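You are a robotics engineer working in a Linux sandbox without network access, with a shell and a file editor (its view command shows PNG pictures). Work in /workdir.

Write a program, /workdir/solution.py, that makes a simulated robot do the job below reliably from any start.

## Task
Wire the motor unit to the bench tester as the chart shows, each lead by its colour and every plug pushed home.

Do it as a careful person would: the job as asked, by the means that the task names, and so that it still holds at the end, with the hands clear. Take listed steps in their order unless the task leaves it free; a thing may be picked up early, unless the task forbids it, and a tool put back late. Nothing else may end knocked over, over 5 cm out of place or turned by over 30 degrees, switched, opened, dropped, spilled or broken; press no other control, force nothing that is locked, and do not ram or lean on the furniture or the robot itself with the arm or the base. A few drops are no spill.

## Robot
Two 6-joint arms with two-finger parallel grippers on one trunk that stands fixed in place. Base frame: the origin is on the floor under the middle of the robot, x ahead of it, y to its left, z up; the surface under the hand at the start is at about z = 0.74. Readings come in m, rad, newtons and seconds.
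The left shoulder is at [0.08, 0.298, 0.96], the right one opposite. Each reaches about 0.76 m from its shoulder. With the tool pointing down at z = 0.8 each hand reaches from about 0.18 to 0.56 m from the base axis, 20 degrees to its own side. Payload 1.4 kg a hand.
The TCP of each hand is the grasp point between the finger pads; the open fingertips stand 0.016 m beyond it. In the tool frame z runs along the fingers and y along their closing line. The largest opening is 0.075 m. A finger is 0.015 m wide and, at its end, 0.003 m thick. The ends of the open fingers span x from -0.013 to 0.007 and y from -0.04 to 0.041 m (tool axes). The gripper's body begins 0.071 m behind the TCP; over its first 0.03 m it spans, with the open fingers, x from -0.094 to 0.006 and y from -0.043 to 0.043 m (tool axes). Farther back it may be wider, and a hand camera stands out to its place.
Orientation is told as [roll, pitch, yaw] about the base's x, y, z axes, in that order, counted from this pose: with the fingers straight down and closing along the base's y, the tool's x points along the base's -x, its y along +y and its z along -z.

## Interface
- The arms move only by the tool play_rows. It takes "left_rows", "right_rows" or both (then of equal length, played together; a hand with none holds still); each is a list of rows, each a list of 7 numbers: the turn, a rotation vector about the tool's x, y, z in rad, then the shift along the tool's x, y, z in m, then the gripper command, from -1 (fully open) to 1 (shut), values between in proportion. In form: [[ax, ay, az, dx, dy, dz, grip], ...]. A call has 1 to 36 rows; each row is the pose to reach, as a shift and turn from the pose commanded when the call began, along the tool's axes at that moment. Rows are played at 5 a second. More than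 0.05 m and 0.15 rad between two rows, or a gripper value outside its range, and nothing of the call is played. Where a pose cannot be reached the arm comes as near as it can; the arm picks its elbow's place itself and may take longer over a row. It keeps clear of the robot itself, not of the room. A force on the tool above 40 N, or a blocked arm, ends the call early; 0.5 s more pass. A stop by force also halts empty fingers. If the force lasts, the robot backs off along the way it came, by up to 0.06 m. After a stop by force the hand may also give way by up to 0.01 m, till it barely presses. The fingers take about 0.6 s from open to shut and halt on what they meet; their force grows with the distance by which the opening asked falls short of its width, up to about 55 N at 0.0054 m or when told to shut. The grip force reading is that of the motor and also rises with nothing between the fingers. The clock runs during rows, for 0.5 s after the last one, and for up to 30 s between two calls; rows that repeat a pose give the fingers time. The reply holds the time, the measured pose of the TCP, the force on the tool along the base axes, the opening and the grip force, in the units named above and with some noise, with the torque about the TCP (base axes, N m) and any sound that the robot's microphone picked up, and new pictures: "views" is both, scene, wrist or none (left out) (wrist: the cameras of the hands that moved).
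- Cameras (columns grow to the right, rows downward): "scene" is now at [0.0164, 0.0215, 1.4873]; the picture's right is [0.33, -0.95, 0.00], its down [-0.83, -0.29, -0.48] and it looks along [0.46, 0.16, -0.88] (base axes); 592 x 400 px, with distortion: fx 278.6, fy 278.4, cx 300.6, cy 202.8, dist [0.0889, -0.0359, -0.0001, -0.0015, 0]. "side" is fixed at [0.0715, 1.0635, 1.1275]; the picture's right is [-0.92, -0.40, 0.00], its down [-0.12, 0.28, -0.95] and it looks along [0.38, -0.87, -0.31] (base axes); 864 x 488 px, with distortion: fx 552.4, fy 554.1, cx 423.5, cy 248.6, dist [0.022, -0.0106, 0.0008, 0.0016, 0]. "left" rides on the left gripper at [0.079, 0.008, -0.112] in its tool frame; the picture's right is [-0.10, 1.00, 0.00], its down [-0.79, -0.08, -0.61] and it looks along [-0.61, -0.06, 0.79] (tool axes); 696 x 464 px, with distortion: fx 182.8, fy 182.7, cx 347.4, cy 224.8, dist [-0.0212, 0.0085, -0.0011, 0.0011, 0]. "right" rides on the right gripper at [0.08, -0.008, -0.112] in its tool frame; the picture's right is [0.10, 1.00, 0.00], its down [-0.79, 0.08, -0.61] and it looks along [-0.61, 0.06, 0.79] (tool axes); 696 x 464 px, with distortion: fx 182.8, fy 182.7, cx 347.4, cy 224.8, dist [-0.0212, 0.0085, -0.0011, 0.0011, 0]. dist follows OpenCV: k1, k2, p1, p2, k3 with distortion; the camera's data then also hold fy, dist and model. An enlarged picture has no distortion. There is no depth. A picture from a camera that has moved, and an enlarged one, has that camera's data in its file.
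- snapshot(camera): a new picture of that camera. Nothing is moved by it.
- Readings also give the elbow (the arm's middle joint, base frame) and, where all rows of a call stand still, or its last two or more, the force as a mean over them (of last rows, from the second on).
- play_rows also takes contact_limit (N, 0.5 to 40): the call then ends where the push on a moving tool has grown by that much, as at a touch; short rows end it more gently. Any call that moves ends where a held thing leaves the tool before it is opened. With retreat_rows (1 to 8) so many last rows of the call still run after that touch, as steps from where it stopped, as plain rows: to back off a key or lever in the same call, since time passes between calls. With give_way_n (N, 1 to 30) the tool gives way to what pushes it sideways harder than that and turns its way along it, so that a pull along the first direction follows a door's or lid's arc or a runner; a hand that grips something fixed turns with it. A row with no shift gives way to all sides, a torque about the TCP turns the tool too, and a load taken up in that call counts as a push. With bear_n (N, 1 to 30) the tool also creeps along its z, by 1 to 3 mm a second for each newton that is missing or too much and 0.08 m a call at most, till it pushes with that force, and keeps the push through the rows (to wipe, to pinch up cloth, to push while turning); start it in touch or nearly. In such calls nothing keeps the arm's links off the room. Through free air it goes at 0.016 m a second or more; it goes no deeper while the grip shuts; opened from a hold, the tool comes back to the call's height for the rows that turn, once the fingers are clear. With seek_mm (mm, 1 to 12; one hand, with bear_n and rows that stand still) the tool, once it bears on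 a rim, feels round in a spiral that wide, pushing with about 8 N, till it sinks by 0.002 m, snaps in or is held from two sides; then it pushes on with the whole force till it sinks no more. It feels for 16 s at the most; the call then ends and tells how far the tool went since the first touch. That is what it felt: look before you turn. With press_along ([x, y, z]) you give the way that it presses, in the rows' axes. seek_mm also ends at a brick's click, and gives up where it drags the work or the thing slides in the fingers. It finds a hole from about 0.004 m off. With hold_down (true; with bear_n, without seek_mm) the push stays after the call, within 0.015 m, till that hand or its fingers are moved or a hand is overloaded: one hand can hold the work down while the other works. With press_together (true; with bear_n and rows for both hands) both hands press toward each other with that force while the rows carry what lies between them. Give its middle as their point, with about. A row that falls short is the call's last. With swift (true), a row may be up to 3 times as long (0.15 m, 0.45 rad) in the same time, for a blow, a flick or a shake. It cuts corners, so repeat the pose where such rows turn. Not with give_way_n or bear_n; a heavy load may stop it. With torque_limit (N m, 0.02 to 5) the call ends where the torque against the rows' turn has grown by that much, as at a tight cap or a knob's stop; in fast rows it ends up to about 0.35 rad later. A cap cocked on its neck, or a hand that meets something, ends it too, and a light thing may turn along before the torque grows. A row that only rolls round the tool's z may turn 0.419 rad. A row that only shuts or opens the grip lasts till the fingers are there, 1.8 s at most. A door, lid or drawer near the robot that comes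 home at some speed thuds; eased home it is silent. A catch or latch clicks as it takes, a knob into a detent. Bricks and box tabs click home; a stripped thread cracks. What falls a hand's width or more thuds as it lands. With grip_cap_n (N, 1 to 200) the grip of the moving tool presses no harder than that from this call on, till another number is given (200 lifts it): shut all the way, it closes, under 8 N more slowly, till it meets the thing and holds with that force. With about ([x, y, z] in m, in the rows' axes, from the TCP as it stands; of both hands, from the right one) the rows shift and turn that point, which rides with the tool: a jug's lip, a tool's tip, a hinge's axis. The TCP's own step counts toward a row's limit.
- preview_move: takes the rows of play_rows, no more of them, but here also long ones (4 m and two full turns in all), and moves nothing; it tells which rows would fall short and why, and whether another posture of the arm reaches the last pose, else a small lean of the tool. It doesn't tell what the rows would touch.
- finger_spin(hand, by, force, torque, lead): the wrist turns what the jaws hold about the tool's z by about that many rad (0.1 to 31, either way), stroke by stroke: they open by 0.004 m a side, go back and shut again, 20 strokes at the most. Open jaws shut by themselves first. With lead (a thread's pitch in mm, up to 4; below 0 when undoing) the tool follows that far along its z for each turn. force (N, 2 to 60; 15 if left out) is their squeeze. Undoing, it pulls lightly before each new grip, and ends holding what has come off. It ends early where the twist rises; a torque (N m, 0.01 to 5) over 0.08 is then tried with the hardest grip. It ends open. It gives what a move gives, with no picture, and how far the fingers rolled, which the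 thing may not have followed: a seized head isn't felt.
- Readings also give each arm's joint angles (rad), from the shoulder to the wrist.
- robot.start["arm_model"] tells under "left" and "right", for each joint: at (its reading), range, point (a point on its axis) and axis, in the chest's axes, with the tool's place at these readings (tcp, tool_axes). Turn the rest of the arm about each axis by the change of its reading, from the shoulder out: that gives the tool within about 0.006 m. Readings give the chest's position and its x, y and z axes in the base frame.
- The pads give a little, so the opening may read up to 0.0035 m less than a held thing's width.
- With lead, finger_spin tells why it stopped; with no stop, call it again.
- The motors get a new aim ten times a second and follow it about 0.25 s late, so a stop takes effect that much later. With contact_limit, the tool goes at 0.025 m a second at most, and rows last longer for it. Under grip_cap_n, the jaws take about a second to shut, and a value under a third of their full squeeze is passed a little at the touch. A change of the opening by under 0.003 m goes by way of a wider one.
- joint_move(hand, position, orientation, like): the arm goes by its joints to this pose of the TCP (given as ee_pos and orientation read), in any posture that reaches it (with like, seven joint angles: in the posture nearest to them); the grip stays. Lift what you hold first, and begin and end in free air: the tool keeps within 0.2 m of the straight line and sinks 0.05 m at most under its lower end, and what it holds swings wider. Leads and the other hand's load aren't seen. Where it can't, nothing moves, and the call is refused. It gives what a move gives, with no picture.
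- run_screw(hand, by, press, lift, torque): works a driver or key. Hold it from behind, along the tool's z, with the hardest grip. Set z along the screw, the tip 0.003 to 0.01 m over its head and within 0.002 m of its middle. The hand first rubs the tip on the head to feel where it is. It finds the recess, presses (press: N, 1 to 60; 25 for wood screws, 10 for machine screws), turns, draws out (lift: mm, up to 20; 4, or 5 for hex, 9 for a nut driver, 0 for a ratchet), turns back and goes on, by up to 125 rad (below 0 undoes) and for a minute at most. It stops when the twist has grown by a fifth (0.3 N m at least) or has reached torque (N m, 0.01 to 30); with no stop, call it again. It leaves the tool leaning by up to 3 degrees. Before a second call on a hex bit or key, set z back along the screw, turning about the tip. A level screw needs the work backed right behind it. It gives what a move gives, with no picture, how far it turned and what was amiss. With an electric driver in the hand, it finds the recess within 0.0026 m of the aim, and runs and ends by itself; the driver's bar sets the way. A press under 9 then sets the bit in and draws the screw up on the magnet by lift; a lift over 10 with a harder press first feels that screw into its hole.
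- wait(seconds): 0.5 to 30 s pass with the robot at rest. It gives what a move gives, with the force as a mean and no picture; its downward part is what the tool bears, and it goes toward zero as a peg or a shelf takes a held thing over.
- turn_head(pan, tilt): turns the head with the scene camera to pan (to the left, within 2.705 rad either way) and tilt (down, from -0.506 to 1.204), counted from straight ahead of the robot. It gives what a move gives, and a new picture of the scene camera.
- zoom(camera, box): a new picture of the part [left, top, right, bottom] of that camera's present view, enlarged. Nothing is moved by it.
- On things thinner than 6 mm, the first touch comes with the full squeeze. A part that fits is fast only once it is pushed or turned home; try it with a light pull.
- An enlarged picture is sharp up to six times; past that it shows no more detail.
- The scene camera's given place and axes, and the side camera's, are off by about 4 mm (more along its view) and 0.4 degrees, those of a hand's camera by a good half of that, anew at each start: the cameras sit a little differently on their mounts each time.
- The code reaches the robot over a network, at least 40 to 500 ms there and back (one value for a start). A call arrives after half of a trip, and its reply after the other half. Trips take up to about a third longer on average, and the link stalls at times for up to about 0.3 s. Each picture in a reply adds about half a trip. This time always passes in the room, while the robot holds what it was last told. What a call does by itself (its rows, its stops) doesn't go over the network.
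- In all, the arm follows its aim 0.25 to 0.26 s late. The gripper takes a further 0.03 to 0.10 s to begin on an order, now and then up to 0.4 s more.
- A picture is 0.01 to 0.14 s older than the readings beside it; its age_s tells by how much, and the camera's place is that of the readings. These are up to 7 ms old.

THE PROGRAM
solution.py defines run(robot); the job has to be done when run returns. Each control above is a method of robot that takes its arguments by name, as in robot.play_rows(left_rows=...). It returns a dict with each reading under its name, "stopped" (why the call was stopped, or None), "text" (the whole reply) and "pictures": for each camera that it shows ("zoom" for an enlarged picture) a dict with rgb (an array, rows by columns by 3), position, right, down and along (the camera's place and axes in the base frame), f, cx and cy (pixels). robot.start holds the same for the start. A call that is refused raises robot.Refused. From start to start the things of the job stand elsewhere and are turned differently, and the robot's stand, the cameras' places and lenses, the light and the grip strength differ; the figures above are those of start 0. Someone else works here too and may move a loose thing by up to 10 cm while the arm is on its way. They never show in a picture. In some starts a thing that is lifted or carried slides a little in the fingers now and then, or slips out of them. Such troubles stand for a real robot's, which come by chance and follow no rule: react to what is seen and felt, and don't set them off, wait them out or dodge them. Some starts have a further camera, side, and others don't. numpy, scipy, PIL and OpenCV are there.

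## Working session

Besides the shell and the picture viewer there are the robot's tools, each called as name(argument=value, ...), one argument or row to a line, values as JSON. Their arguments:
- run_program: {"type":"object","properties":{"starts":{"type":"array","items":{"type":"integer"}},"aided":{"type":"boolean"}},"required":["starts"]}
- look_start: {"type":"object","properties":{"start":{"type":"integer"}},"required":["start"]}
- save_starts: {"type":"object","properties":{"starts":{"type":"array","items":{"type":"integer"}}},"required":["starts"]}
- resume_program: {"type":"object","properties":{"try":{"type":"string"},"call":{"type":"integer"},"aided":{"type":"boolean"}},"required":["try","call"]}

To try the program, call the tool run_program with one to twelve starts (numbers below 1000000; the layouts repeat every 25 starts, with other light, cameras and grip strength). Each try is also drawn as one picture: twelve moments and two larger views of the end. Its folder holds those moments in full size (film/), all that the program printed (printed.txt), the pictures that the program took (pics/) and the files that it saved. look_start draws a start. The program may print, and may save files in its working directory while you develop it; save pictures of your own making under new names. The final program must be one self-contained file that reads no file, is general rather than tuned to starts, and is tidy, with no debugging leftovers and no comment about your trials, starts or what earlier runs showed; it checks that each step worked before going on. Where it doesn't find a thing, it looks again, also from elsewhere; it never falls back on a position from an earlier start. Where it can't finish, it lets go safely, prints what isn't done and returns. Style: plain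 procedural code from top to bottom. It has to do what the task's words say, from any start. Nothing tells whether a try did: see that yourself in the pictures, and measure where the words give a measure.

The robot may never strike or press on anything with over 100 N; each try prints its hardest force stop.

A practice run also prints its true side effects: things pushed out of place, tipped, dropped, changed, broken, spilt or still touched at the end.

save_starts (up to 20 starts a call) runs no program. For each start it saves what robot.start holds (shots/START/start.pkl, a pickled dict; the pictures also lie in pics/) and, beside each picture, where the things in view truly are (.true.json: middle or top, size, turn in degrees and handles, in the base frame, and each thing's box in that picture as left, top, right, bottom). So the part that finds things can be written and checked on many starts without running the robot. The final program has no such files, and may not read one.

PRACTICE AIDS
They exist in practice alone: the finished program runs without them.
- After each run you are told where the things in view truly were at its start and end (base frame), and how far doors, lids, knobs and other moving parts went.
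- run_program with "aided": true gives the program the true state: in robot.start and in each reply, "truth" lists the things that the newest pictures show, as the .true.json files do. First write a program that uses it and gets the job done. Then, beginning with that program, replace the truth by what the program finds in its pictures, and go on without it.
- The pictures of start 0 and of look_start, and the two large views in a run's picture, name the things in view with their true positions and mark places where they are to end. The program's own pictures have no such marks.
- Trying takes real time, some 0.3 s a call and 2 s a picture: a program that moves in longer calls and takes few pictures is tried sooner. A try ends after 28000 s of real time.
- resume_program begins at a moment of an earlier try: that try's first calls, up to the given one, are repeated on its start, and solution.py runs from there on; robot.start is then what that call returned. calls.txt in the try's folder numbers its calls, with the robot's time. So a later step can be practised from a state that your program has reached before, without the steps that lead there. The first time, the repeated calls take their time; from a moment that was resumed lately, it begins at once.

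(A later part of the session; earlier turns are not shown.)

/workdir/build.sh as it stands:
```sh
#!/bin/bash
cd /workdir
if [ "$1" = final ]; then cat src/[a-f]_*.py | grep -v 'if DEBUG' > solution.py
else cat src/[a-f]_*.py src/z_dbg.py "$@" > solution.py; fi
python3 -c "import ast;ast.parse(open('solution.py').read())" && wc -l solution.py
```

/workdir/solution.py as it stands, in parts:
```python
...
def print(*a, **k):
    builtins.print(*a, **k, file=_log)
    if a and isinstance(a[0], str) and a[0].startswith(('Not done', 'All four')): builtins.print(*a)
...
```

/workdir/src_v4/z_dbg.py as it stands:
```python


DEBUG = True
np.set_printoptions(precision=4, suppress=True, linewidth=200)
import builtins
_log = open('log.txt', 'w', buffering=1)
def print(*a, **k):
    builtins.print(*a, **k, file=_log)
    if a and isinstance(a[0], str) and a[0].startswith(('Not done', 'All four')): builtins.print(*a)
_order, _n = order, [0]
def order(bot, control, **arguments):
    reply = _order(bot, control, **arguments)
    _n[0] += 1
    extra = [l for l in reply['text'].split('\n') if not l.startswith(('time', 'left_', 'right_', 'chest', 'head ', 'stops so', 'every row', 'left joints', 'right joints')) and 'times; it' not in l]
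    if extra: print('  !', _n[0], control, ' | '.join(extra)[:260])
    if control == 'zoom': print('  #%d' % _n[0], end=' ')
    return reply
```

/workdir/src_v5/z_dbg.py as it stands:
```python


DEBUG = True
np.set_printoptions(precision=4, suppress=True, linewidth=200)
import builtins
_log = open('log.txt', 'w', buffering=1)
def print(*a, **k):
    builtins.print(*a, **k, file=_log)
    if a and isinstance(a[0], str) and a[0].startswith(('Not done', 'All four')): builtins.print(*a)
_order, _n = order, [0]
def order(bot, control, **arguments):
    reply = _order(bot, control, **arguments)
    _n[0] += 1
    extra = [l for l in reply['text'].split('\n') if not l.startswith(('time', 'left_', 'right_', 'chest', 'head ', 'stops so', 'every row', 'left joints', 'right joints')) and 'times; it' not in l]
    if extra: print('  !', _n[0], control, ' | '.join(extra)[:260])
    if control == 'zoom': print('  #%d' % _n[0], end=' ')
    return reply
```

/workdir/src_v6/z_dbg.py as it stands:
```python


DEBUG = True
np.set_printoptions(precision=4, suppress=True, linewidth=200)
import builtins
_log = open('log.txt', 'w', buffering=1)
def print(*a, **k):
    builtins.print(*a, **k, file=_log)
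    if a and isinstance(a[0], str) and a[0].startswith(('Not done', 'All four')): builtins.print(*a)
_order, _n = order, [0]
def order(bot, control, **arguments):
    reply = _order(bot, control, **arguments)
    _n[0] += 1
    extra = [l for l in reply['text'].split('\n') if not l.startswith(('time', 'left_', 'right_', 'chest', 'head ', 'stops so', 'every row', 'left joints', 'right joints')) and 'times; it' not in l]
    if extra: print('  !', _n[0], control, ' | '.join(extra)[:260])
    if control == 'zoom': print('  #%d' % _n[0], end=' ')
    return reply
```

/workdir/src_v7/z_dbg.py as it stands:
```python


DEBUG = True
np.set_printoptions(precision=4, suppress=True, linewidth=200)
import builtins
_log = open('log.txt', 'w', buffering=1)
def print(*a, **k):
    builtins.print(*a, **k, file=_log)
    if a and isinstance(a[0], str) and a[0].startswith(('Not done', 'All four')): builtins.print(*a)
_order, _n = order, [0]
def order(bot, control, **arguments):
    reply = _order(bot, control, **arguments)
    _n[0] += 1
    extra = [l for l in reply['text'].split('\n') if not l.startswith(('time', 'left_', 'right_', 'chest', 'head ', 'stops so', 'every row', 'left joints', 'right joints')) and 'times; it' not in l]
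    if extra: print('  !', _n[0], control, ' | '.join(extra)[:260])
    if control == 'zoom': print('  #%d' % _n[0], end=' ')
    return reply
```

```bash
cd /workdir; cp -r src src_v8; python3 summ.py 049; for r in runs/049_*; do echo $r; grep -o 'tips.*' $r/log.txt | head -5 | cut -c1-60 | tr '\n' '|'; echo; done; grep -o 'check.*' runs/049_start8021/log.txt;  awk '/motor unit red try 1  left/,/found/' runs/049_start8021/log.txt | cut -c1-150 | grep -v ' face '
```

```text
049_start5021 <Mb 9s stopped*1 rehover> <Tb 29s CLEAR> Mb4 Tb5 Mg4 Tg4 Mr5 My3(280s stopped*1 room*3 NOSNAP) My4 Tr3 Ty5 | min -1.2 OK
049_start7000 <Tb 31s aside> Tb4 Mb4 <Mg 111s stopped*1> <Tg 127s w0.0307 stopped*1> <Tg 152s w0.0307> <Tg 171s CLEAR Fz11> Mg4 <Tg 235s Fz12> Tg5 My4 Mr4 Tr4 <Ty 425s CLEAR> Ty4 | min 0.3 OK
049_start8000 <Tb 24s aside> Tb5 Mb5 <Mg 102s stopped*1> Tg3 Mg5 My4 Mr3 Tr4 <Ty 314s CLEAR> Ty4 | min 0.4 OK
049_start8016 <Mb 11s stopped*1> Tb4 Mb4 <Mg 113s stopped*1> <Tg 128s stopped*1> Mg4 Tg5 My4 Mr5 Tr4 <Ty 352s CLEAR LEAN w0.0135 Fz10> Ty4 | min 0.4 OK
049_start8017 <Mb 10s Fz11> Tb4 Mb4 Mg4 Tg5 <My 209s aside> My3 Mr1(276s room*1 NOSNAP) Mr2(310s stopped*1 NOSNAP fit0.53) Mr5(349s stopped*1) Tr4 <Ty 427s CLEAR short> Ty5 | min 0.3 OK
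049_start8021 <Mb 8s stopped*1> <Tb 23s CLEAR> Mb4(37s stopped*1) Tb6 Mg4 Tg4 Mr4 My7 Tr4 Ty5 | min -0.6 OK
runs/049_start5021
tips [0. 0. 0.] [0. 0. 0.] left|tips [ 3.9  0.3 -2.1] [-0.1  3.9  2.2] right|tips [0.2 0.3 0.8] [-0.8 -0.1 -0.4] left|tips [-0.2  0.1 -0.1] [0.1 3.8 2.3] right|tips [ 0.  -0.1  0.2] [-0.1  3.7  2.2] right|
runs/049_start7000
tips [0. 0. 0.] [0. 0. 0.] left|tips [-2.5 -3.1 -1.4] [-1.7 -3.2  2. ] right|tips [5.  3.1 1.7] [-4.8 -2.8  2.5] left|tips [-0.4  0.1 -0.3] [-1.3 -3.4  2.1] right|tips [ 0.5  0.1 -0.5] [-4.6 -3.2  3.1] left|
runs/049_start8000
tips [0.2 3.6 2.2] [-4.   0.8 -1.1] left|tips [-2.7  2.   1.2] [ 2.1 -2.1 -1.9] right|tips [ 0.   0.1 -0.3] [-3.9  0.9 -0.8] left|tips [ 0.4 -0.2  0.6] [ 1.4 -1.9 -2. ] right|tips [ 0.2  0.5 -0.1] [-4.3  1.  -0.4] left|
runs/049_start8016
tips [ 1.1 -2.3  1.8] [ 1.3 -1.7 -2.3] left|tips [-0.4  3.7  1. ] [ 3.2  0.6 -2.1] right|tips [-0.2  0.1 -0.3] [ 1.5 -1.5 -2. ] left|tips [0. 0. 0.] [ 3.2  0.6 -2.1] right|tips [0.7 0.3 0.1] [ 1.  -2.  -1.7] left|
runs/049_start8017
tips [-0.9 -4.1  1.1] [ 3.6 -0.2 -2.3] left|tips [-0.4 -2.5 -1.5] [-1.7 -1.   2.1] right|tips [-0.1  0.2  0.8] [ 3.  -0.1 -2.7] left|tips [ 0.   0.1 -0.3] [-1.5 -1.   2.3] right|tips [-0.  -0.2 -0.3] [ 3.3 -0.1 -2.6] left|
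runs/049_start8021
tips [0. 0. 0.] [0. 0. 0.] left|tips [-3.3  4.8  4.4] [ 3.9 -1.9 -5.9] right|tips [2.7 1.8 0.2] [-2.1 -1.9  1.7] left|tips [0.4 0.  0.1] [ 3.8 -1.5 -6. ] right|tips [ 0.1 -0.  -0. ] [ 3.7 -1.5 -5.9] right|
check motor unit green home [0.4 0.  0. ] 0.88
check motor unit yellow home [0.4 0.  0. ] 0.88
check motor unit blue home [0.4 0.  0. ] 0.82
check motor unit red home [-0.6  0.5  0. ] 0.91
check tester blue home [ 0.5 -0.1  0. ] 0.84
check tester green home [ 0.5 -0.1  0. ] 0.87
check tester red home [0.5 0.  0. ] 0.85
check tester yellow home [ 0.6 -0.1  0. ] 0.89
=== 204 s motor unit red try 1  left [0.4672 0.6512 0.7475]
  gaps [28. 21. 13.  4.  0.  0.  0.  0.  0.]
  grasp is left [-0.279  0.75   0.     0.001  0.   ]
  #151   hover [10.9 -0.5  2.7] 0.0
  #154   tips [-0.2  0.3  0.4] [-2.4 -1.8  1.6] left

  grasp [  5.2  -2.7 -20.2] [53.9  0.4] fit 0.83 F [-1.0, 0.7, 2.6]
  #156   grasp [ 2.   0.8 -0.6] [53.8  0.5] fit 0.71 F [-4.7, -3.4, 4.7]
  width 0.0125 52.2 [-2.9, -2.0, 3.1] 
=== 217 s motor unit red try 1 carry
      held [-2.8 -0.1 15.9] [-48.2   0.3] fit 0.84 F [-2.3, -2.2, 1.4]
    tip [-19.6  -1.8  -3.3] [0.4 1.2]
      held [-2.8 -0.1 16. ] [-48.3   0.1] fit 0.84 F [-2.5, -2.0, 1.3]
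    tip [-0.6  2.4  2.6] [-0.4  0.7]
      held [-2.8 -0.1 16.1] [-48.2  -0. ] fit 0.8 F [-3.1, -1.5, 1.2]
    tip [-3.9  0.2  0.6] [-0.3 -0.1]
      held [-2.7 -0.3 15.8] [-47.7  -0.2] fit 0.83 F [-8.0, 1.5, 4.6]
    tip [ 4.9  0.1 -0.2] [ 0.2 -1.5]
  ! 166 play_rows heard: snap
    home heard: snap [-15.8, -3.9, -1.2]
    seated 1.8 [-19.1, -1.4, 3.7]
  #172 found motor unit yellow [0.3873 0.5282 0.7475] 67.0 clutter 0.03
```

```bash
cd /workdir; grep -h -B3 -A3 'stopped in' runs/049_start8016/log.txt runs/049_start8021/log.txt runs/049_start8000/log.txt | cut -c1-200 | grep -v '^$' | head -70; for r in 039 040 047 049; do echo $r $(cat runs/${r}_*/log.txt | grep -c 'stopped in') $(cat runs/${r}_*/log.txt | grep -c 'width'); done
```

```text
  #25   tips [-0.2  0.1 -0.3] [ 1.5 -1.5 -2. ] left
  grasp [  7.1   3.5 -23.6] [64.   0.3] fit 0.8 F [-0.9, 0.1, 2.1]
  ! 26 play_rows stopped in row 11 (left hand): the force on the tool changed by as much as was asked; the commanded pose now lies on the row's line, as far along as the tool got
  #27   grasp [ 0.1  3.1 -1.3] [64.3  0.2] fit 0.74 F [-1.1, -3.2, 4.0]
  width 0.0126 59.8 [0.7, -0.2, 1.6] 
  #29 found tester blue [ 0.2435 -0.3454  0.7475] -61.0 clutter 0.0
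--
  #79   tips [0.7 0.3 0.1] [ 1.  -2.  -1.7] left
  grasp [  4.1   4.8 -22.5] [64.   0.6] fit 0.82 F [-2.3, -0.4, 2.3]
  ! 80 play_rows stopped in row 11 (left hand): the force on the tool changed by as much as was asked; the commanded pose now lies on the row's line, as far along as the tool got
  #81   grasp [ 0.3  2.3 -1.8] [63.9  0.5] fit 0.78 F [-1.7, -2.2, 5.9]
  width 0.0126 60.3 [0.1, -0.1, 1.3] 
  #83 found tester green [ 0.3326 -0.3004  0.7474] -62.0 clutter 0.0
--
  grasp [-14.6   2.  -22.9] [-61.9  -2.8] fit 0.8 F [-2.3, 1.0, 0.9]
  #92   grasp [ 4.2 -0.4 -2.4] [-62.4   0.3] fit 0.77 F [-2.5, 0.9, 2.5]
  ! 93 play_rows stopped in row 3 (right hand): the force on the tool changed by as much as was asked; the commanded pose now lies on the row's line, as far along as the tool got
  #94   grasp [ 4.7 -0.3 -2.1] [-62.6   0.4] fit 0.74 F [0.8, 4.1, 3.0]
  width 0.0126 60.3 [-0.6, 1.5, 0.9] 
=== 147 s motor unit green try 1 carry
--
  #23   tips [2.7 1.8 0.2] [-2.1 -1.9  1.7] left
  grasp [  3.9   1.6 -21. ] [62.1  0.3] fit 0.86 F [-3.0, -0.4, 3.0]
  ! 24 play_rows stopped in row 10 (left hand): the force on the tool changed by as much as was asked; the commanded pose now lies on the row's line, as far along as the tool got
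  #25   grasp [-0.1  2.1 -0. ] [62.5  0.3] fit 0.81 F [-2.1, -2.4, 5.4]
  width 0.0127 52.4 [-0.9, -0.2, 0.3] 
  #27 found tester blue [ 0.2751 -0.2017  0.7475] -61.0 clutter 0.0
--
    home heard: snap [-19.0, -4.0, 2.6]
    seated 0.9 [-14.0, -0.6, 3.5]
  lay at [ 0.3252 -0.1711  0.7475] -40.0 1.0
  ! 63 play_rows stopped in row 9 (right hand): the force on the tool changed by as much as was asked; the commanded pose now lies on the row's line, as far along as the tool got
  #67 found tester blue [ 0.3275 -0.1758  0.7475] -46.0 clutter 0.0
=== 76 s tester blue try 2  right [ 0.3275 -0.1758  0.7475]
  grasp is right [0.    0.75  0.    0.001 0.   ]
--
  #77   tips [ 0.2  0.5 -0.1] [-4.3  1.  -0.4] left
  grasp [  1.9   1.9 -21.5] [58.9  2.7] fit 0.85 F [-1.3, -1.7, 2.1]
  ! 78 play_rows stopped in row 10 (left hand): the force on the tool changed by as much as was asked; the commanded pose now lies on the row's line, as far along as the tool got
  #79   grasp [-0.1 -0.7 -0.4] [58.9  2.6] fit 0.73 F [-0.6, -1.6, 4.5]
  width 0.0126 55.0 [-0.1, 0.0, 0.8] 
  #81 found tester green [ 0.3337 -0.1803  0.7474] -65.0 clutter 0.0
039 36 122
040 14 113
047 7 53
049 12 60
```

```bash
cd /workdir; ./build.sh final; cp solution.py final_v8.py; grep -c DEBUG solution.py; awk 'length>120' solution.py | wc -l; python3 - <<'E'
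import ast,re
t=open('solution.py').read(); tr=ast.parse(t)
names=[n.name for n in tr.body if isinstance(n,ast.FunctionDef)]+[x.id for n in tr.body if isinstance(n,ast.Assign) for tg in n.targets for x in ast.walk(tg) if isinstance(x,ast.Name)]
print([n for n in names if len(re.findall(r'\b'+n+r'\b',t))<2])
E
grep -n '#' solution.py | grep -v -- '-----' | cut -c1-150
```

```text
1265 solution.py
0
0
[]
19:# Against the pale bench, a plug's colour fades out this many pixels short of its edge.
22:# A plug: outlines as (place along the axis from the barrel's middle, radius); the pin leads.
30:# Where else a plug may be, as (along, across, up, pitch) from where it is expected.
34:# The bench and the two boxes. A face's frame has x into the box, y to the left and z up.
46:# The picture kept of a face: its extent (y, y, z, z), pixel size and the half size of a patch.
51:# The hand. It leans forward by TILT, so that a plug taken from the table lies level in it.
63:# A grasp: the hand's twist against the plug, its tilt, its lean to one side, and its place along and aside.
268:            # The fingers hide the upper flanks.
309:    # In doubt, the plug points away from the robot.
320:    # The last pass bridges a cable that hangs across the plug.
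443:    # The print lies a little behind the sockets' rings, which shifts it in a slanting view.
642:    # The fingers' outlines depend on where they stand, so they are drawn again by the first result.
852:    # The wrist's unknown bend makes the bench seem higher or lower, and a bent cable can hold the plug nose down.
903:    # The pads bring the plug into the plane between them.
994:        # A move that leaves the plug at this place has failed too.
1093:        # Coming from behind each time leaves the joints' friction as it will be in the push.
1120:        # The snap comes a little short of the stop.
1128:        # The pin stood on the rim: the face lies about that deep, and the hole rather to the other side.
1150:    # What an earlier miss suggested gets this one chance.
```

run_program(
  starts=[9007,9008,9009,9010,9011,9012,9013,9015,9018,9019,9020,9022],
)

```text
start 9007: the program ran to its end; ended at 367 s after 235 calls; force stops 0; side effects: none; picture: runs/050_start9007/film.png
truly, at the start (base frame, m): red lead middle [0.404, 0.12, 0.743]; red plug middle [0.433, 0.493, 0.747], turned -28.0 degrees; red plug middle [0.433, -0.253, 0.747], turned -152.0 degrees; blue lead middle [0.289, 0.149, 0.743]; blue plug middle [0.336, 0.52, 0.747], turned -31.0 degrees; blue plug middle [0.301, -0.226, 0.747], turned -155.0 degrees; yellow lead middle [0.45, 0.12, 0.743]; yellow plug middle [0.479, 0.493, 0.747], turned -28.0 degrees; yellow plug middle [0.479, -0.253, 0.747], turned -152.0 degrees; green lead middle [0.358, 0.12, 0.743]; green plug middle [0.387, 0.493, 0.747], turned -28.0 degrees; green plug middle [0.387, -0.253, 0.747], turned -152.0 degrees
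truly, at the end (base frame, m): red lead middle [0.39, 0.137, 0.754]; red plug middle [0.502, 0.432, 0.782], turned -90.0 degrees; red plug middle [0.502, -0.144, 0.782], turned -90.0 degrees; blue lead middle [0.343, 0.141, 0.754]; blue plug middle [0.502, 0.384, 0.782], turned -90.0 degrees; blue plug middle [0.502, -0.048, 0.782], turned -90.0 degrees; yellow lead middle [0.378, 0.065, 0.753]; yellow plug middle [0.502, 0.336, 0.782], turned -90.0 degrees; yellow plug middle [0.502, -0.192, 0.782], turned -89.0 degrees; green lead middle [0.331, 0.123, 0.753]; green plug middle [0.502, 0.288, 0.782], turned -90.0 degrees; green plug middle [0.502, -0.096, 0.782], turned -90.0 degrees; outlet guard middle [0.355, 0.72, 0.77], turned -90.0 degrees
All four leads are wired as the chart shows.

start 9008: the program ran to its end; ended at 490 s after 268 calls; force stops 0; side effects: none; picture: runs/050_start9008/film.png
truly, at the start (base frame, m): red lead middle [0.354, 0.17, 0.743]; red plug middle [0.383, 0.543, 0.747], turned -28.0 degrees; red plug middle [0.383, -0.203, 0.747], turned -152.0 degrees; blue lead middle [0.233, 0.139, 0.743]; blue plug middle [0.249, 0.513, 0.747], turned -26.0 degrees; blue plug middle [0.276, -0.233, 0.747], turned -150.0 degrees; yellow lead middle [0.4, 0.17, 0.743]; yellow plug middle [0.429, 0.543, 0.747], turned -28.0 degrees; yellow plug middle [0.429, -0.203, 0.747], turned -152.0 degrees; green lead middle [0.293, 0.158, 0.743]; green plug middle [0.315, 0.532, 0.747], turned -27.0 degrees; green plug middle [0.33, -0.215, 0.747], turned -151.0 degrees; wiring chart middle [0.693, 0.097, 0.891], turned -90.0 degrees
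truly, at the end (base frame, m): red lead middle [0.341, 0.187, 0.753]; red plug middle [0.452, 0.482, 0.782], turned -90.0 degrees; red plug middle [0.452, -0.094, 0.782], turned -90.0 degrees; blue lead middle [0.297, 0.184, 0.755]; blue plug middle [0.452, 0.434, 0.782], turned -90.0 degrees; blue plug middle [0.452, 0.002, 0.782], turned -90.0 degrees; yellow lead middle [0.327, 0.116, 0.754]; yellow plug middle [0.452, 0.386, 0.782], turned -90.0 degrees; yellow plug middle [0.452, -0.142, 0.782], turned -89.0 degrees; green lead middle [0.275, 0.144, 0.753]; green plug middle [0.451, 0.338, 0.782], turned -90.0 degrees; green plug middle [0.452, -0.046, 0.782], turned -90.0 degrees; outlet guard middle [0.305, 0.77, 0.77], turned -90.0 degrees
All four leads are wired as the chart shows.

start 9009: the program ran to its end; ended at 431 s after 238 calls; force stops 0; side effects: none; picture: runs/050_start9009/film.png
truly, at the start (base frame, m): red lead middle [0.404, 0.17, 0.743]; red plug middle [0.433, 0.543, 0.747], turned -28.0 degrees; red plug middle [0.433, -0.203, 0.747], turned -152.0 degrees; blue lead middle [0.293, 0.192, 0.743]; blue plug middle [0.329, 0.565, 0.747], turned -29.0 degrees; blue plug middle [0.315, -0.182, 0.747], turned -153.0 degrees; yellow lead middle [0.45, 0.17, 0.743]; yellow plug middle [0.479, 0.543, 0.747], turned -28.0 degrees; yellow plug middle [0.479, -0.203, 0.747], turned -152.0 degrees; green lead middle [0.358, 0.17, 0.743]; green plug middle [0.387, 0.543, 0.747], turned -28.0 degrees; green plug middle [0.387, -0.203, 0.747], turned -152.0 degrees; outlet guard middle [0.355, 0.77, 0.77], turned -90.0 degrees; new impeller middle [0.48, 0.74, 0.752], turned -80.0 degrees
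truly, at the end (base frame, m): red lead middle [0.386, 0.188, 0.753]; red plug middle [0.502, 0.482, 0.782], turned -90.0 degrees; red plug middle [0.502, -0.094, 0.782], turned -90.0 degrees; blue lead middle [0.34, 0.194, 0.754]; blue plug middle [0.502, 0.434, 0.782], turned -90.0 degrees; blue plug middle [0.502, 0.002, 0.782], turned -90.0 degrees; yellow lead middle [0.379, 0.117, 0.753]; yellow plug middle [0.502, 0.386, 0.782], turned -91.0 degrees; yellow plug middle [0.502, -0.142, 0.782], turned -89.0 degrees; green lead middle [0.331, 0.172, 0.753]; green plug middle [0.502, 0.338, 0.782], turned -91.0 degrees; green plug middle [0.502, -0.046, 0.782], turned -90.0 degrees; outlet guard middle [0.355, 0.77, 0.77], turned -90.0 degrees
All four leads are wired as the chart shows.

start 9010: the program ran to its end; ended at 415 s after 253 calls; force stops 0; side effects: none; picture: runs/050_start9010/film.png
truly, at the start (base frame, m): red lead middle [0.404, 0.07, 0.743]; red plug middle [0.433, 0.443, 0.747], turned -28.0 degrees; red plug middle [0.433, -0.303, 0.747], turned -152.0 degrees; blue lead middle [0.29, 0.068, 0.743]; blue plug middle [0.3, 0.442, 0.747], turned -25.0 degrees; blue plug middle [0.339, -0.303, 0.747], turned -149.0 degrees; yellow lead middle [0.45, 0.07, 0.743]; yellow plug middle [0.479, 0.443, 0.747], turned -28.0 degrees; yellow plug middle [0.479, -0.303, 0.747], turned -152.0 degrees; green lead middle [0.358, 0.07, 0.743]; green plug middle [0.387, 0.443, 0.747], turned -28.0 degrees; green plug middle [0.387, -0.303, 0.747], turned -152.0 degrees
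truly, at the end (base frame, m): red lead middle [0.388, 0.086, 0.754]; red plug middle [0.502, 0.382, 0.782], turned -90.0 degrees; red plug middle [0.502, -0.194, 0.782], turned -90.0 degrees; blue lead middle [0.34, 0.094, 0.754]; blue plug middle [0.502, 0.334, 0.782], turned -90.0 degrees; blue plug middle [0.502, -0.098, 0.782], turned -90.0 degrees; yellow lead middle [0.379, 0.02, 0.754]; yellow plug middle [0.502, 0.286, 0.782], turned -91.0 degrees; yellow plug middle [0.502, -0.242, 0.782], turned -90.0 degrees; green lead middle [0.331, 0.071, 0.753]; green plug middle [0.502, 0.238, 0.782], turned -91.0 degrees; green plug middle [0.502, -0.146, 0.782], turned -89.0 degrees; outlet guard middle [0.355, 0.67, 0.77], turned -90.0 degrees
All four leads are wired as the chart shows.

start 9011: the program ran to its end; ended at 525 s after 267 calls; force stops 0; side effects: none; picture: runs/050_start9011/film.png
truly, at the start (base frame, m): red lead middle [0.354, 0.12, 0.743]; red plug middle [0.383, 0.493, 0.747], turned -28.0 degrees; red plug middle [0.383, -0.253, 0.747], turned -152.0 degrees; blue lead middle [0.25, 0.121, 0.743]; blue plug middle [0.29, 0.493, 0.747], turned -30.0 degrees; blue plug middle [0.269, -0.253, 0.747], turned -154.0 degrees; yellow lead middle [0.4, 0.12, 0.743]; yellow plug middle [0.429, 0.493, 0.747], turned -28.0 degrees; yellow plug middle [0.429, -0.253, 0.747], turned -152.0 degrees; green lead middle [0.308, 0.12, 0.743]; green plug middle [0.337, 0.493, 0.747], turned -28.0 degrees; green plug middle [0.337, -0.253, 0.747], turned -152.0 degrees
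truly, at the end (base frame, m): red lead middle [0.336, 0.137, 0.754]; red plug middle [0.452, 0.432, 0.782], turned -90.0 degrees; red plug middle [0.452, -0.144, 0.782], turned -90.0 degrees; blue lead middle [0.292, 0.139, 0.755]; blue plug middle [0.452, 0.384, 0.782], turned -90.0 degrees; blue plug middle [0.452, -0.048, 0.782], turned -90.0 degrees; yellow lead middle [0.328, 0.071, 0.754]; yellow plug middle [0.452, 0.336, 0.782], turned -90.0 degrees; yellow plug middle [0.452, -0.192, 0.782], turned -91.0 degrees; green lead middle [0.281, 0.123, 0.754]; green plug middle [0.452, 0.288, 0.782], turned -91.0 degrees; green plug middle [0.452, -0.096, 0.782], turned -90.0 degrees; outlet guard middle [0.305, 0.72, 0.77], turned -90.0 degrees; new impeller middle [0.43, 0.69, 0.752], turned -80.0 degrees
All four leads are wired as the chart shows.

start 9012: the program ran to its end; ended at 447 s after 241 calls; force stops 0; side effects: none; picture: runs/050_start9012/film.png
truly, at the start (base frame, m): red lead middle [0.404, 0.07, 0.743]; red plug middle [0.433, 0.443, 0.747], turned -28.0 degrees; red plug middle [0.433, -0.303, 0.747], turned -152.0 degrees; blue lead middle [0.302, 0.056, 0.743]; blue plug middle [0.325, 0.43, 0.747], turned -27.0 degrees; blue plug middle [0.337, -0.317, 0.747], turned -151.0 degrees; yellow lead middle [0.45, 0.07, 0.743]; yellow plug middle [0.479, 0.443, 0.747], turned -28.0 degrees; yellow plug middle [0.479, -0.303, 0.747], turned -152.0 degrees; green lead middle [0.358, 0.07, 0.743]; green plug middle [0.387, 0.443, 0.747], turned -28.0 degrees; green plug middle [0.387, -0.303, 0.747], turned -152.0 degrees
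truly, at the end (base frame, m): red lead middle [0.389, 0.087, 0.753]; red plug middle [0.502, 0.382, 0.782], turned -91.0 degrees; red plug middle [0.502, -0.194, 0.782], turned -90.0 degrees; blue lead middle [0.341, 0.092, 0.754]; blue plug middle [0.502, 0.334, 0.782], turned -90.0 degrees; blue plug middle [0.502, -0.098, 0.782], turned -90.0 degrees; yellow lead middle [0.378, 0.017, 0.753]; yellow plug middle [0.502, 0.286, 0.782], turned -90.0 degrees; yellow plug middle [0.502, -0.242, 0.782], turned -89.0 degrees; green lead middle [0.329, 0.058, 0.753]; green plug middle [0.502, 0.238, 0.782], turned -90.0 degrees; green plug middle [0.502, -0.146, 0.782], turned -90.0 degrees; outlet guard middle [0.355, 0.67, 0.77], turned -90.0 degrees
All four leads are wired as the chart shows.

start 9013: the program ran to its end; ended at 356 s after 220 calls; force stops 0; side effects: none; picture: runs/050_start9013/film.png
truly, at the start (base frame, m): red lead middle [0.404, 0.17, 0.743]; red plug middle [0.433, 0.543, 0.747], turned -28.0 degrees; red plug middle [0.433, -0.203, 0.747], turned -152.0 degrees; blue lead middle [0.278, 0.15, 0.743]; blue plug middle [0.302, 0.523, 0.747], turned -27.0 degrees; blue plug middle [0.314, -0.223, 0.747], turned -151.0 degrees; yellow lead middle [0.452, 0.103, 0.743]; yellow plug middle [0.449, 0.478, 0.747], turned -23.0 degrees; yellow plug middle [0.512, -0.266, 0.747], turned -147.0 degrees; green lead middle [0.343, 0.176, 0.743]; green plug middle [0.365, 0.55, 0.747], turned -27.0 degrees; green plug middle [0.379, -0.196, 0.747], turned -151.0 degrees; outlet guard middle [0.355, 0.77, 0.77], turned -90.0 degrees; new impeller middle [0.48, 0.74, 0.752], turned -80.0 degrees
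truly, at the end (base frame, m): red lead middle [0.39, 0.187, 0.753]; red plug middle [0.502, 0.482, 0.782], turned -90.0 degrees; red plug middle [0.502, -0.094, 0.782], turned -89.0 degrees; blue lead middle [0.339, 0.194, 0.754]; blue plug middle [0.501, 0.434, 0.782], turned -90.0 degrees; blue plug middle [0.502, 0.002, 0.782], turned -89.0 degrees; yellow lead middle [0.378, 0.126, 0.754]; yellow plug middle [0.502, 0.386, 0.782], turned -90.0 degrees; yellow plug middle [0.502, -0.142, 0.782], turned -89.0 degrees; green lead middle [0.33, 0.166, 0.753]; green plug middle [0.502, 0.338, 0.782], turned -90.0 degrees; green plug middle [0.502, -0.046, 0.782], turned -89.0 degrees; outlet guard middle [0.355, 0.77, 0.77], turned -90.0 degrees
All four leads are wired as the chart shows.

start 9015: the program ran to its end; ended at 378 s after 238 calls; force stops 0; side effects: none; picture: runs/050_start9015/film.png
truly, at the start (base frame, m): red lead middle [0.404, 0.22, 0.743]; red plug middle [0.433, 0.593, 0.747], turned -28.0 degrees; red plug middle [0.433, -0.153, 0.747], turned -152.0 degrees; blue lead middle [0.29, 0.226, 0.743]; blue plug middle [0.321, 0.599, 0.747], turned -28.0 degrees; blue plug middle [0.317, -0.148, 0.747], turned -152.0 degrees; yellow lead middle [0.45, 0.22, 0.743]; yellow plug middle [0.479, 0.593, 0.747], turned -28.0 degrees; yellow plug middle [0.479, -0.153, 0.747], turned -152.0 degrees; green lead middle [0.35, 0.217, 0.743]; green plug middle [0.384, 0.59, 0.747], turned -29.0 degrees; green plug middle [0.375, -0.157, 0.747], turned -153.0 degrees; outlet guard middle [0.355, 0.82, 0.77], turned -90.0 degrees
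truly, at the end (base frame, m): red lead middle [0.391, 0.237, 0.754]; red plug middle [0.502, 0.532, 0.782], turned -90.0 degrees; red plug middle [0.502, -0.044, 0.782], turned -90.0 degrees; blue lead middle [0.341, 0.243, 0.754]; blue plug middle [0.502, 0.484, 0.782], turned -90.0 degrees; blue plug middle [0.502, 0.052, 0.782], turned -90.0 degrees; yellow lead middle [0.378, 0.168, 0.753]; yellow plug middle [0.502, 0.436, 0.782], turned -90.0 degrees; yellow plug middle [0.502, -0.092, 0.782], turned -89.0 degrees; green lead middle [0.331, 0.224, 0.753]; green plug middle [0.502, 0.388, 0.782], turned -90.0 degrees; green plug middle [0.502, 0.004, 0.782], turned -90.0 degrees; outlet guard middle [0.355, 0.82, 0.77], turned -90.0 degrees
All four leads are wired as the chart shows.

start 9018: the program ran to its end; ended at 433 s after 242 calls; force stops 0; side effects: none; picture: runs/050_start9018/film.png
truly, at the start (base frame, m): red lead middle [0.404, 0.02, 0.743]; red plug middle [0.433, 0.393, 0.747], turned -28.0 degrees; red plug middle [0.433, -0.353, 0.747], turned -152.0 degrees; blue lead middle [0.288, 0.017, 0.743]; blue plug middle [0.31, 0.391, 0.747], turned -27.0 degrees; blue plug middle [0.325, -0.356, 0.747], turned -151.0 degrees; yellow lead middle [0.45, 0.02, 0.743]; yellow plug middle [0.479, 0.393, 0.747], turned -28.0 degrees; yellow plug middle [0.479, -0.353, 0.747], turned -152.0 degrees; green lead middle [0.358, 0.02, 0.743]; green plug middle [0.387, 0.393, 0.747], turned -28.0 degrees; green plug middle [0.387, -0.353, 0.747], turned -152.0 degrees
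truly, at the end (base frame, m): red lead middle [0.393, 0.038, 0.753]; red plug middle [0.502, 0.332, 0.782], turned -91.0 degrees; red plug middle [0.502, -0.244, 0.782], turned -90.0 degrees; blue lead middle [0.342, 0.041, 0.755]; blue plug middle [0.502, 0.284, 0.782], turned -90.0 degrees; blue plug middle [0.502, -0.148, 0.782], turned -90.0 degrees; yellow lead middle [0.38, -0.037, 0.753]; yellow plug middle [0.502, 0.236, 0.782], turned -91.0 degrees; yellow plug middle [0.502, -0.293, 0.782], turned -89.0 degrees; green lead middle [0.329, 0.007, 0.752]; green plug middle [0.502, 0.188, 0.782], turned -91.0 degrees; green plug middle [0.502, -0.196, 0.782], turned -90.0 degrees; outlet guard middle [0.355, 0.62, 0.77], turned -90.0 degrees
All four leads are wired as the chart shows.

start 9019: the program ran to its end; ended at 400 s after 261 calls; force stops 0; side effects: none; picture: runs/050_start9019/film.png
truly, at the start (base frame, m): red lead middle [0.404, 0.17, 0.743]; red plug middle [0.433, 0.543, 0.747], turned -28.0 degrees; red plug middle [0.433, -0.203, 0.747], turned -152.0 degrees; blue lead middle [0.289, 0.183, 0.743]; blue plug middle [0.327, 0.556, 0.747], turned -29.0 degrees; blue plug middle [0.309, -0.191, 0.747], turned -153.0 degrees; yellow lead middle [0.45, 0.17, 0.743]; yellow plug middle [0.479, 0.543, 0.747], turned -28.0 degrees; yellow plug middle [0.479, -0.203, 0.747], turned -152.0 degrees; green lead middle [0.358, 0.17, 0.743]; green plug middle [0.387, 0.543, 0.747], turned -28.0 degrees; green plug middle [0.387, -0.203, 0.747], turned -152.0 degrees
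truly, at the end (base frame, m): red lead middle [0.391, 0.188, 0.754]; red plug middle [0.502, 0.482, 0.782], turned -90.0 degrees; red plug middle [0.502, -0.094, 0.782], turned -90.0 degrees; blue lead middle [0.341, 0.192, 0.754]; blue plug middle [0.502, 0.434, 0.782], turned -90.0 degrees; blue plug middle [0.502, 0.002, 0.782], turned -90.0 degrees; yellow lead middle [0.378, 0.119, 0.753]; yellow plug middle [0.502, 0.386, 0.782], turned -90.0 degrees; yellow plug middle [0.502, -0.142, 0.782], turned -90.0 degrees; green lead middle [0.332, 0.173, 0.753]; green plug middle [0.502, 0.338, 0.782], turned -90.0 degrees; green plug middle [0.502, -0.046, 0.782], turned -90.0 degrees; outlet guard middle [0.355, 0.77, 0.77], turned -90.0 degrees
All four leads are wired as the chart shows.

start 9020: the program ran to its end; ended at 408 s after 268 calls; force stops 0; side effects: none; picture: runs/050_start9020/film.png
truly, at the start (base frame, m): red lead middle [0.354, 0.22, 0.743]; red plug middle [0.383, 0.593, 0.747], turned -28.0 degrees; red plug middle [0.383, -0.153, 0.747], turned -152.0 degrees; blue lead middle [0.248, 0.223, 0.743]; blue plug middle [0.268, 0.597, 0.747], turned -27.0 degrees; blue plug middle [0.287, -0.15, 0.747], turned -151.0 degrees; yellow lead middle [0.4, 0.22, 0.743]; yellow plug middle [0.429, 0.593, 0.747], turned -28.0 degrees; yellow plug middle [0.429, -0.153, 0.747], turned -152.0 degrees; green lead middle [0.308, 0.22, 0.743]; green plug middle [0.337, 0.593, 0.747], turned -28.0 degrees; green plug middle [0.337, -0.153, 0.747], turned -152.0 degrees
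truly, at the end (base frame, m): red lead middle [0.337, 0.237, 0.754]; red plug middle [0.452, 0.532, 0.782], turned -90.0 degrees; red plug middle [0.452, -0.044, 0.782], turned -90.0 degrees; blue lead middle [0.292, 0.24, 0.754]; blue plug middle [0.452, 0.484, 0.782], turned -90.0 degrees; blue plug middle [0.452, 0.052, 0.782], turned -90.0 degrees; yellow lead middle [0.327, 0.169, 0.753]; yellow plug middle [0.452, 0.436, 0.782], turned -90.0 degrees; yellow plug middle [0.452, -0.092, 0.782], turned -90.0 degrees; green lead middle [0.28, 0.224, 0.753]; green plug middle [0.452, 0.388, 0.782], turned -91.0 degrees; green plug middle [0.452, 0.004, 0.782], turned -90.0 degrees; outlet guard middle [0.305, 0.82, 0.77], turned -90.0 degrees
All four leads are wired as the chart shows.

start 9022: the program ran to its end; ended at 470 s after 254 calls; force stops 0; side effects: none; picture: runs/050_start9022/film.png
truly, at the start (base frame, m): red lead middle [0.354, 0.07, 0.743]; red plug middle [0.383, 0.443, 0.747], turned -28.0 degrees; red plug middle [0.383, -0.303, 0.747], turned -152.0 degrees; blue lead middle [0.235, 0.078, 0.743]; blue plug middle [0.256, 0.452, 0.747], turned -27.0 degrees; blue plug middle [0.273, -0.294, 0.747], turned -151.0 degrees; yellow lead middle [0.414, 0.011, 0.743]; yellow plug middle [0.417, 0.386, 0.747], turned -24.0 degrees; yellow plug middle [0.469, -0.359, 0.747], turned -148.0 degrees; green lead middle [0.297, 0.072, 0.743]; green plug middle [0.322, 0.446, 0.747], turned -27.0 degrees; green plug middle [0.331, -0.301, 0.747], turned -151.0 degrees
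truly, at the end (base frame, m): red lead middle [0.341, 0.088, 0.753]; red plug middle [0.452, 0.382, 0.782], turned -90.0 degrees; red plug middle [0.452, -0.194, 0.782], turned -90.0 degrees; blue lead middle [0.29, 0.098, 0.754]; blue plug middle [0.452, 0.334, 0.782], turned -90.0 degrees; blue plug middle [0.452, -0.098, 0.782], turned -90.0 degrees; yellow lead middle [0.33, 0.018, 0.753]; yellow plug middle [0.452, 0.286, 0.782], turned -90.0 degrees; yellow plug middle [0.452, -0.242, 0.782], turned -90.0 degrees; green lead middle [0.276, 0.061, 0.753]; green plug middle [0.452, 0.238, 0.782], turned -91.0 degrees; green plug middle [0.452, -0.146, 0.782], turned -90.0 degrees; outlet guard middle [0.305, 0.67, 0.77], turned -90.0 degrees; new impeller middle [0.43, 0.64, 0.752], turned -80.0 degrees
All four leads are wired as the chart shows.
```

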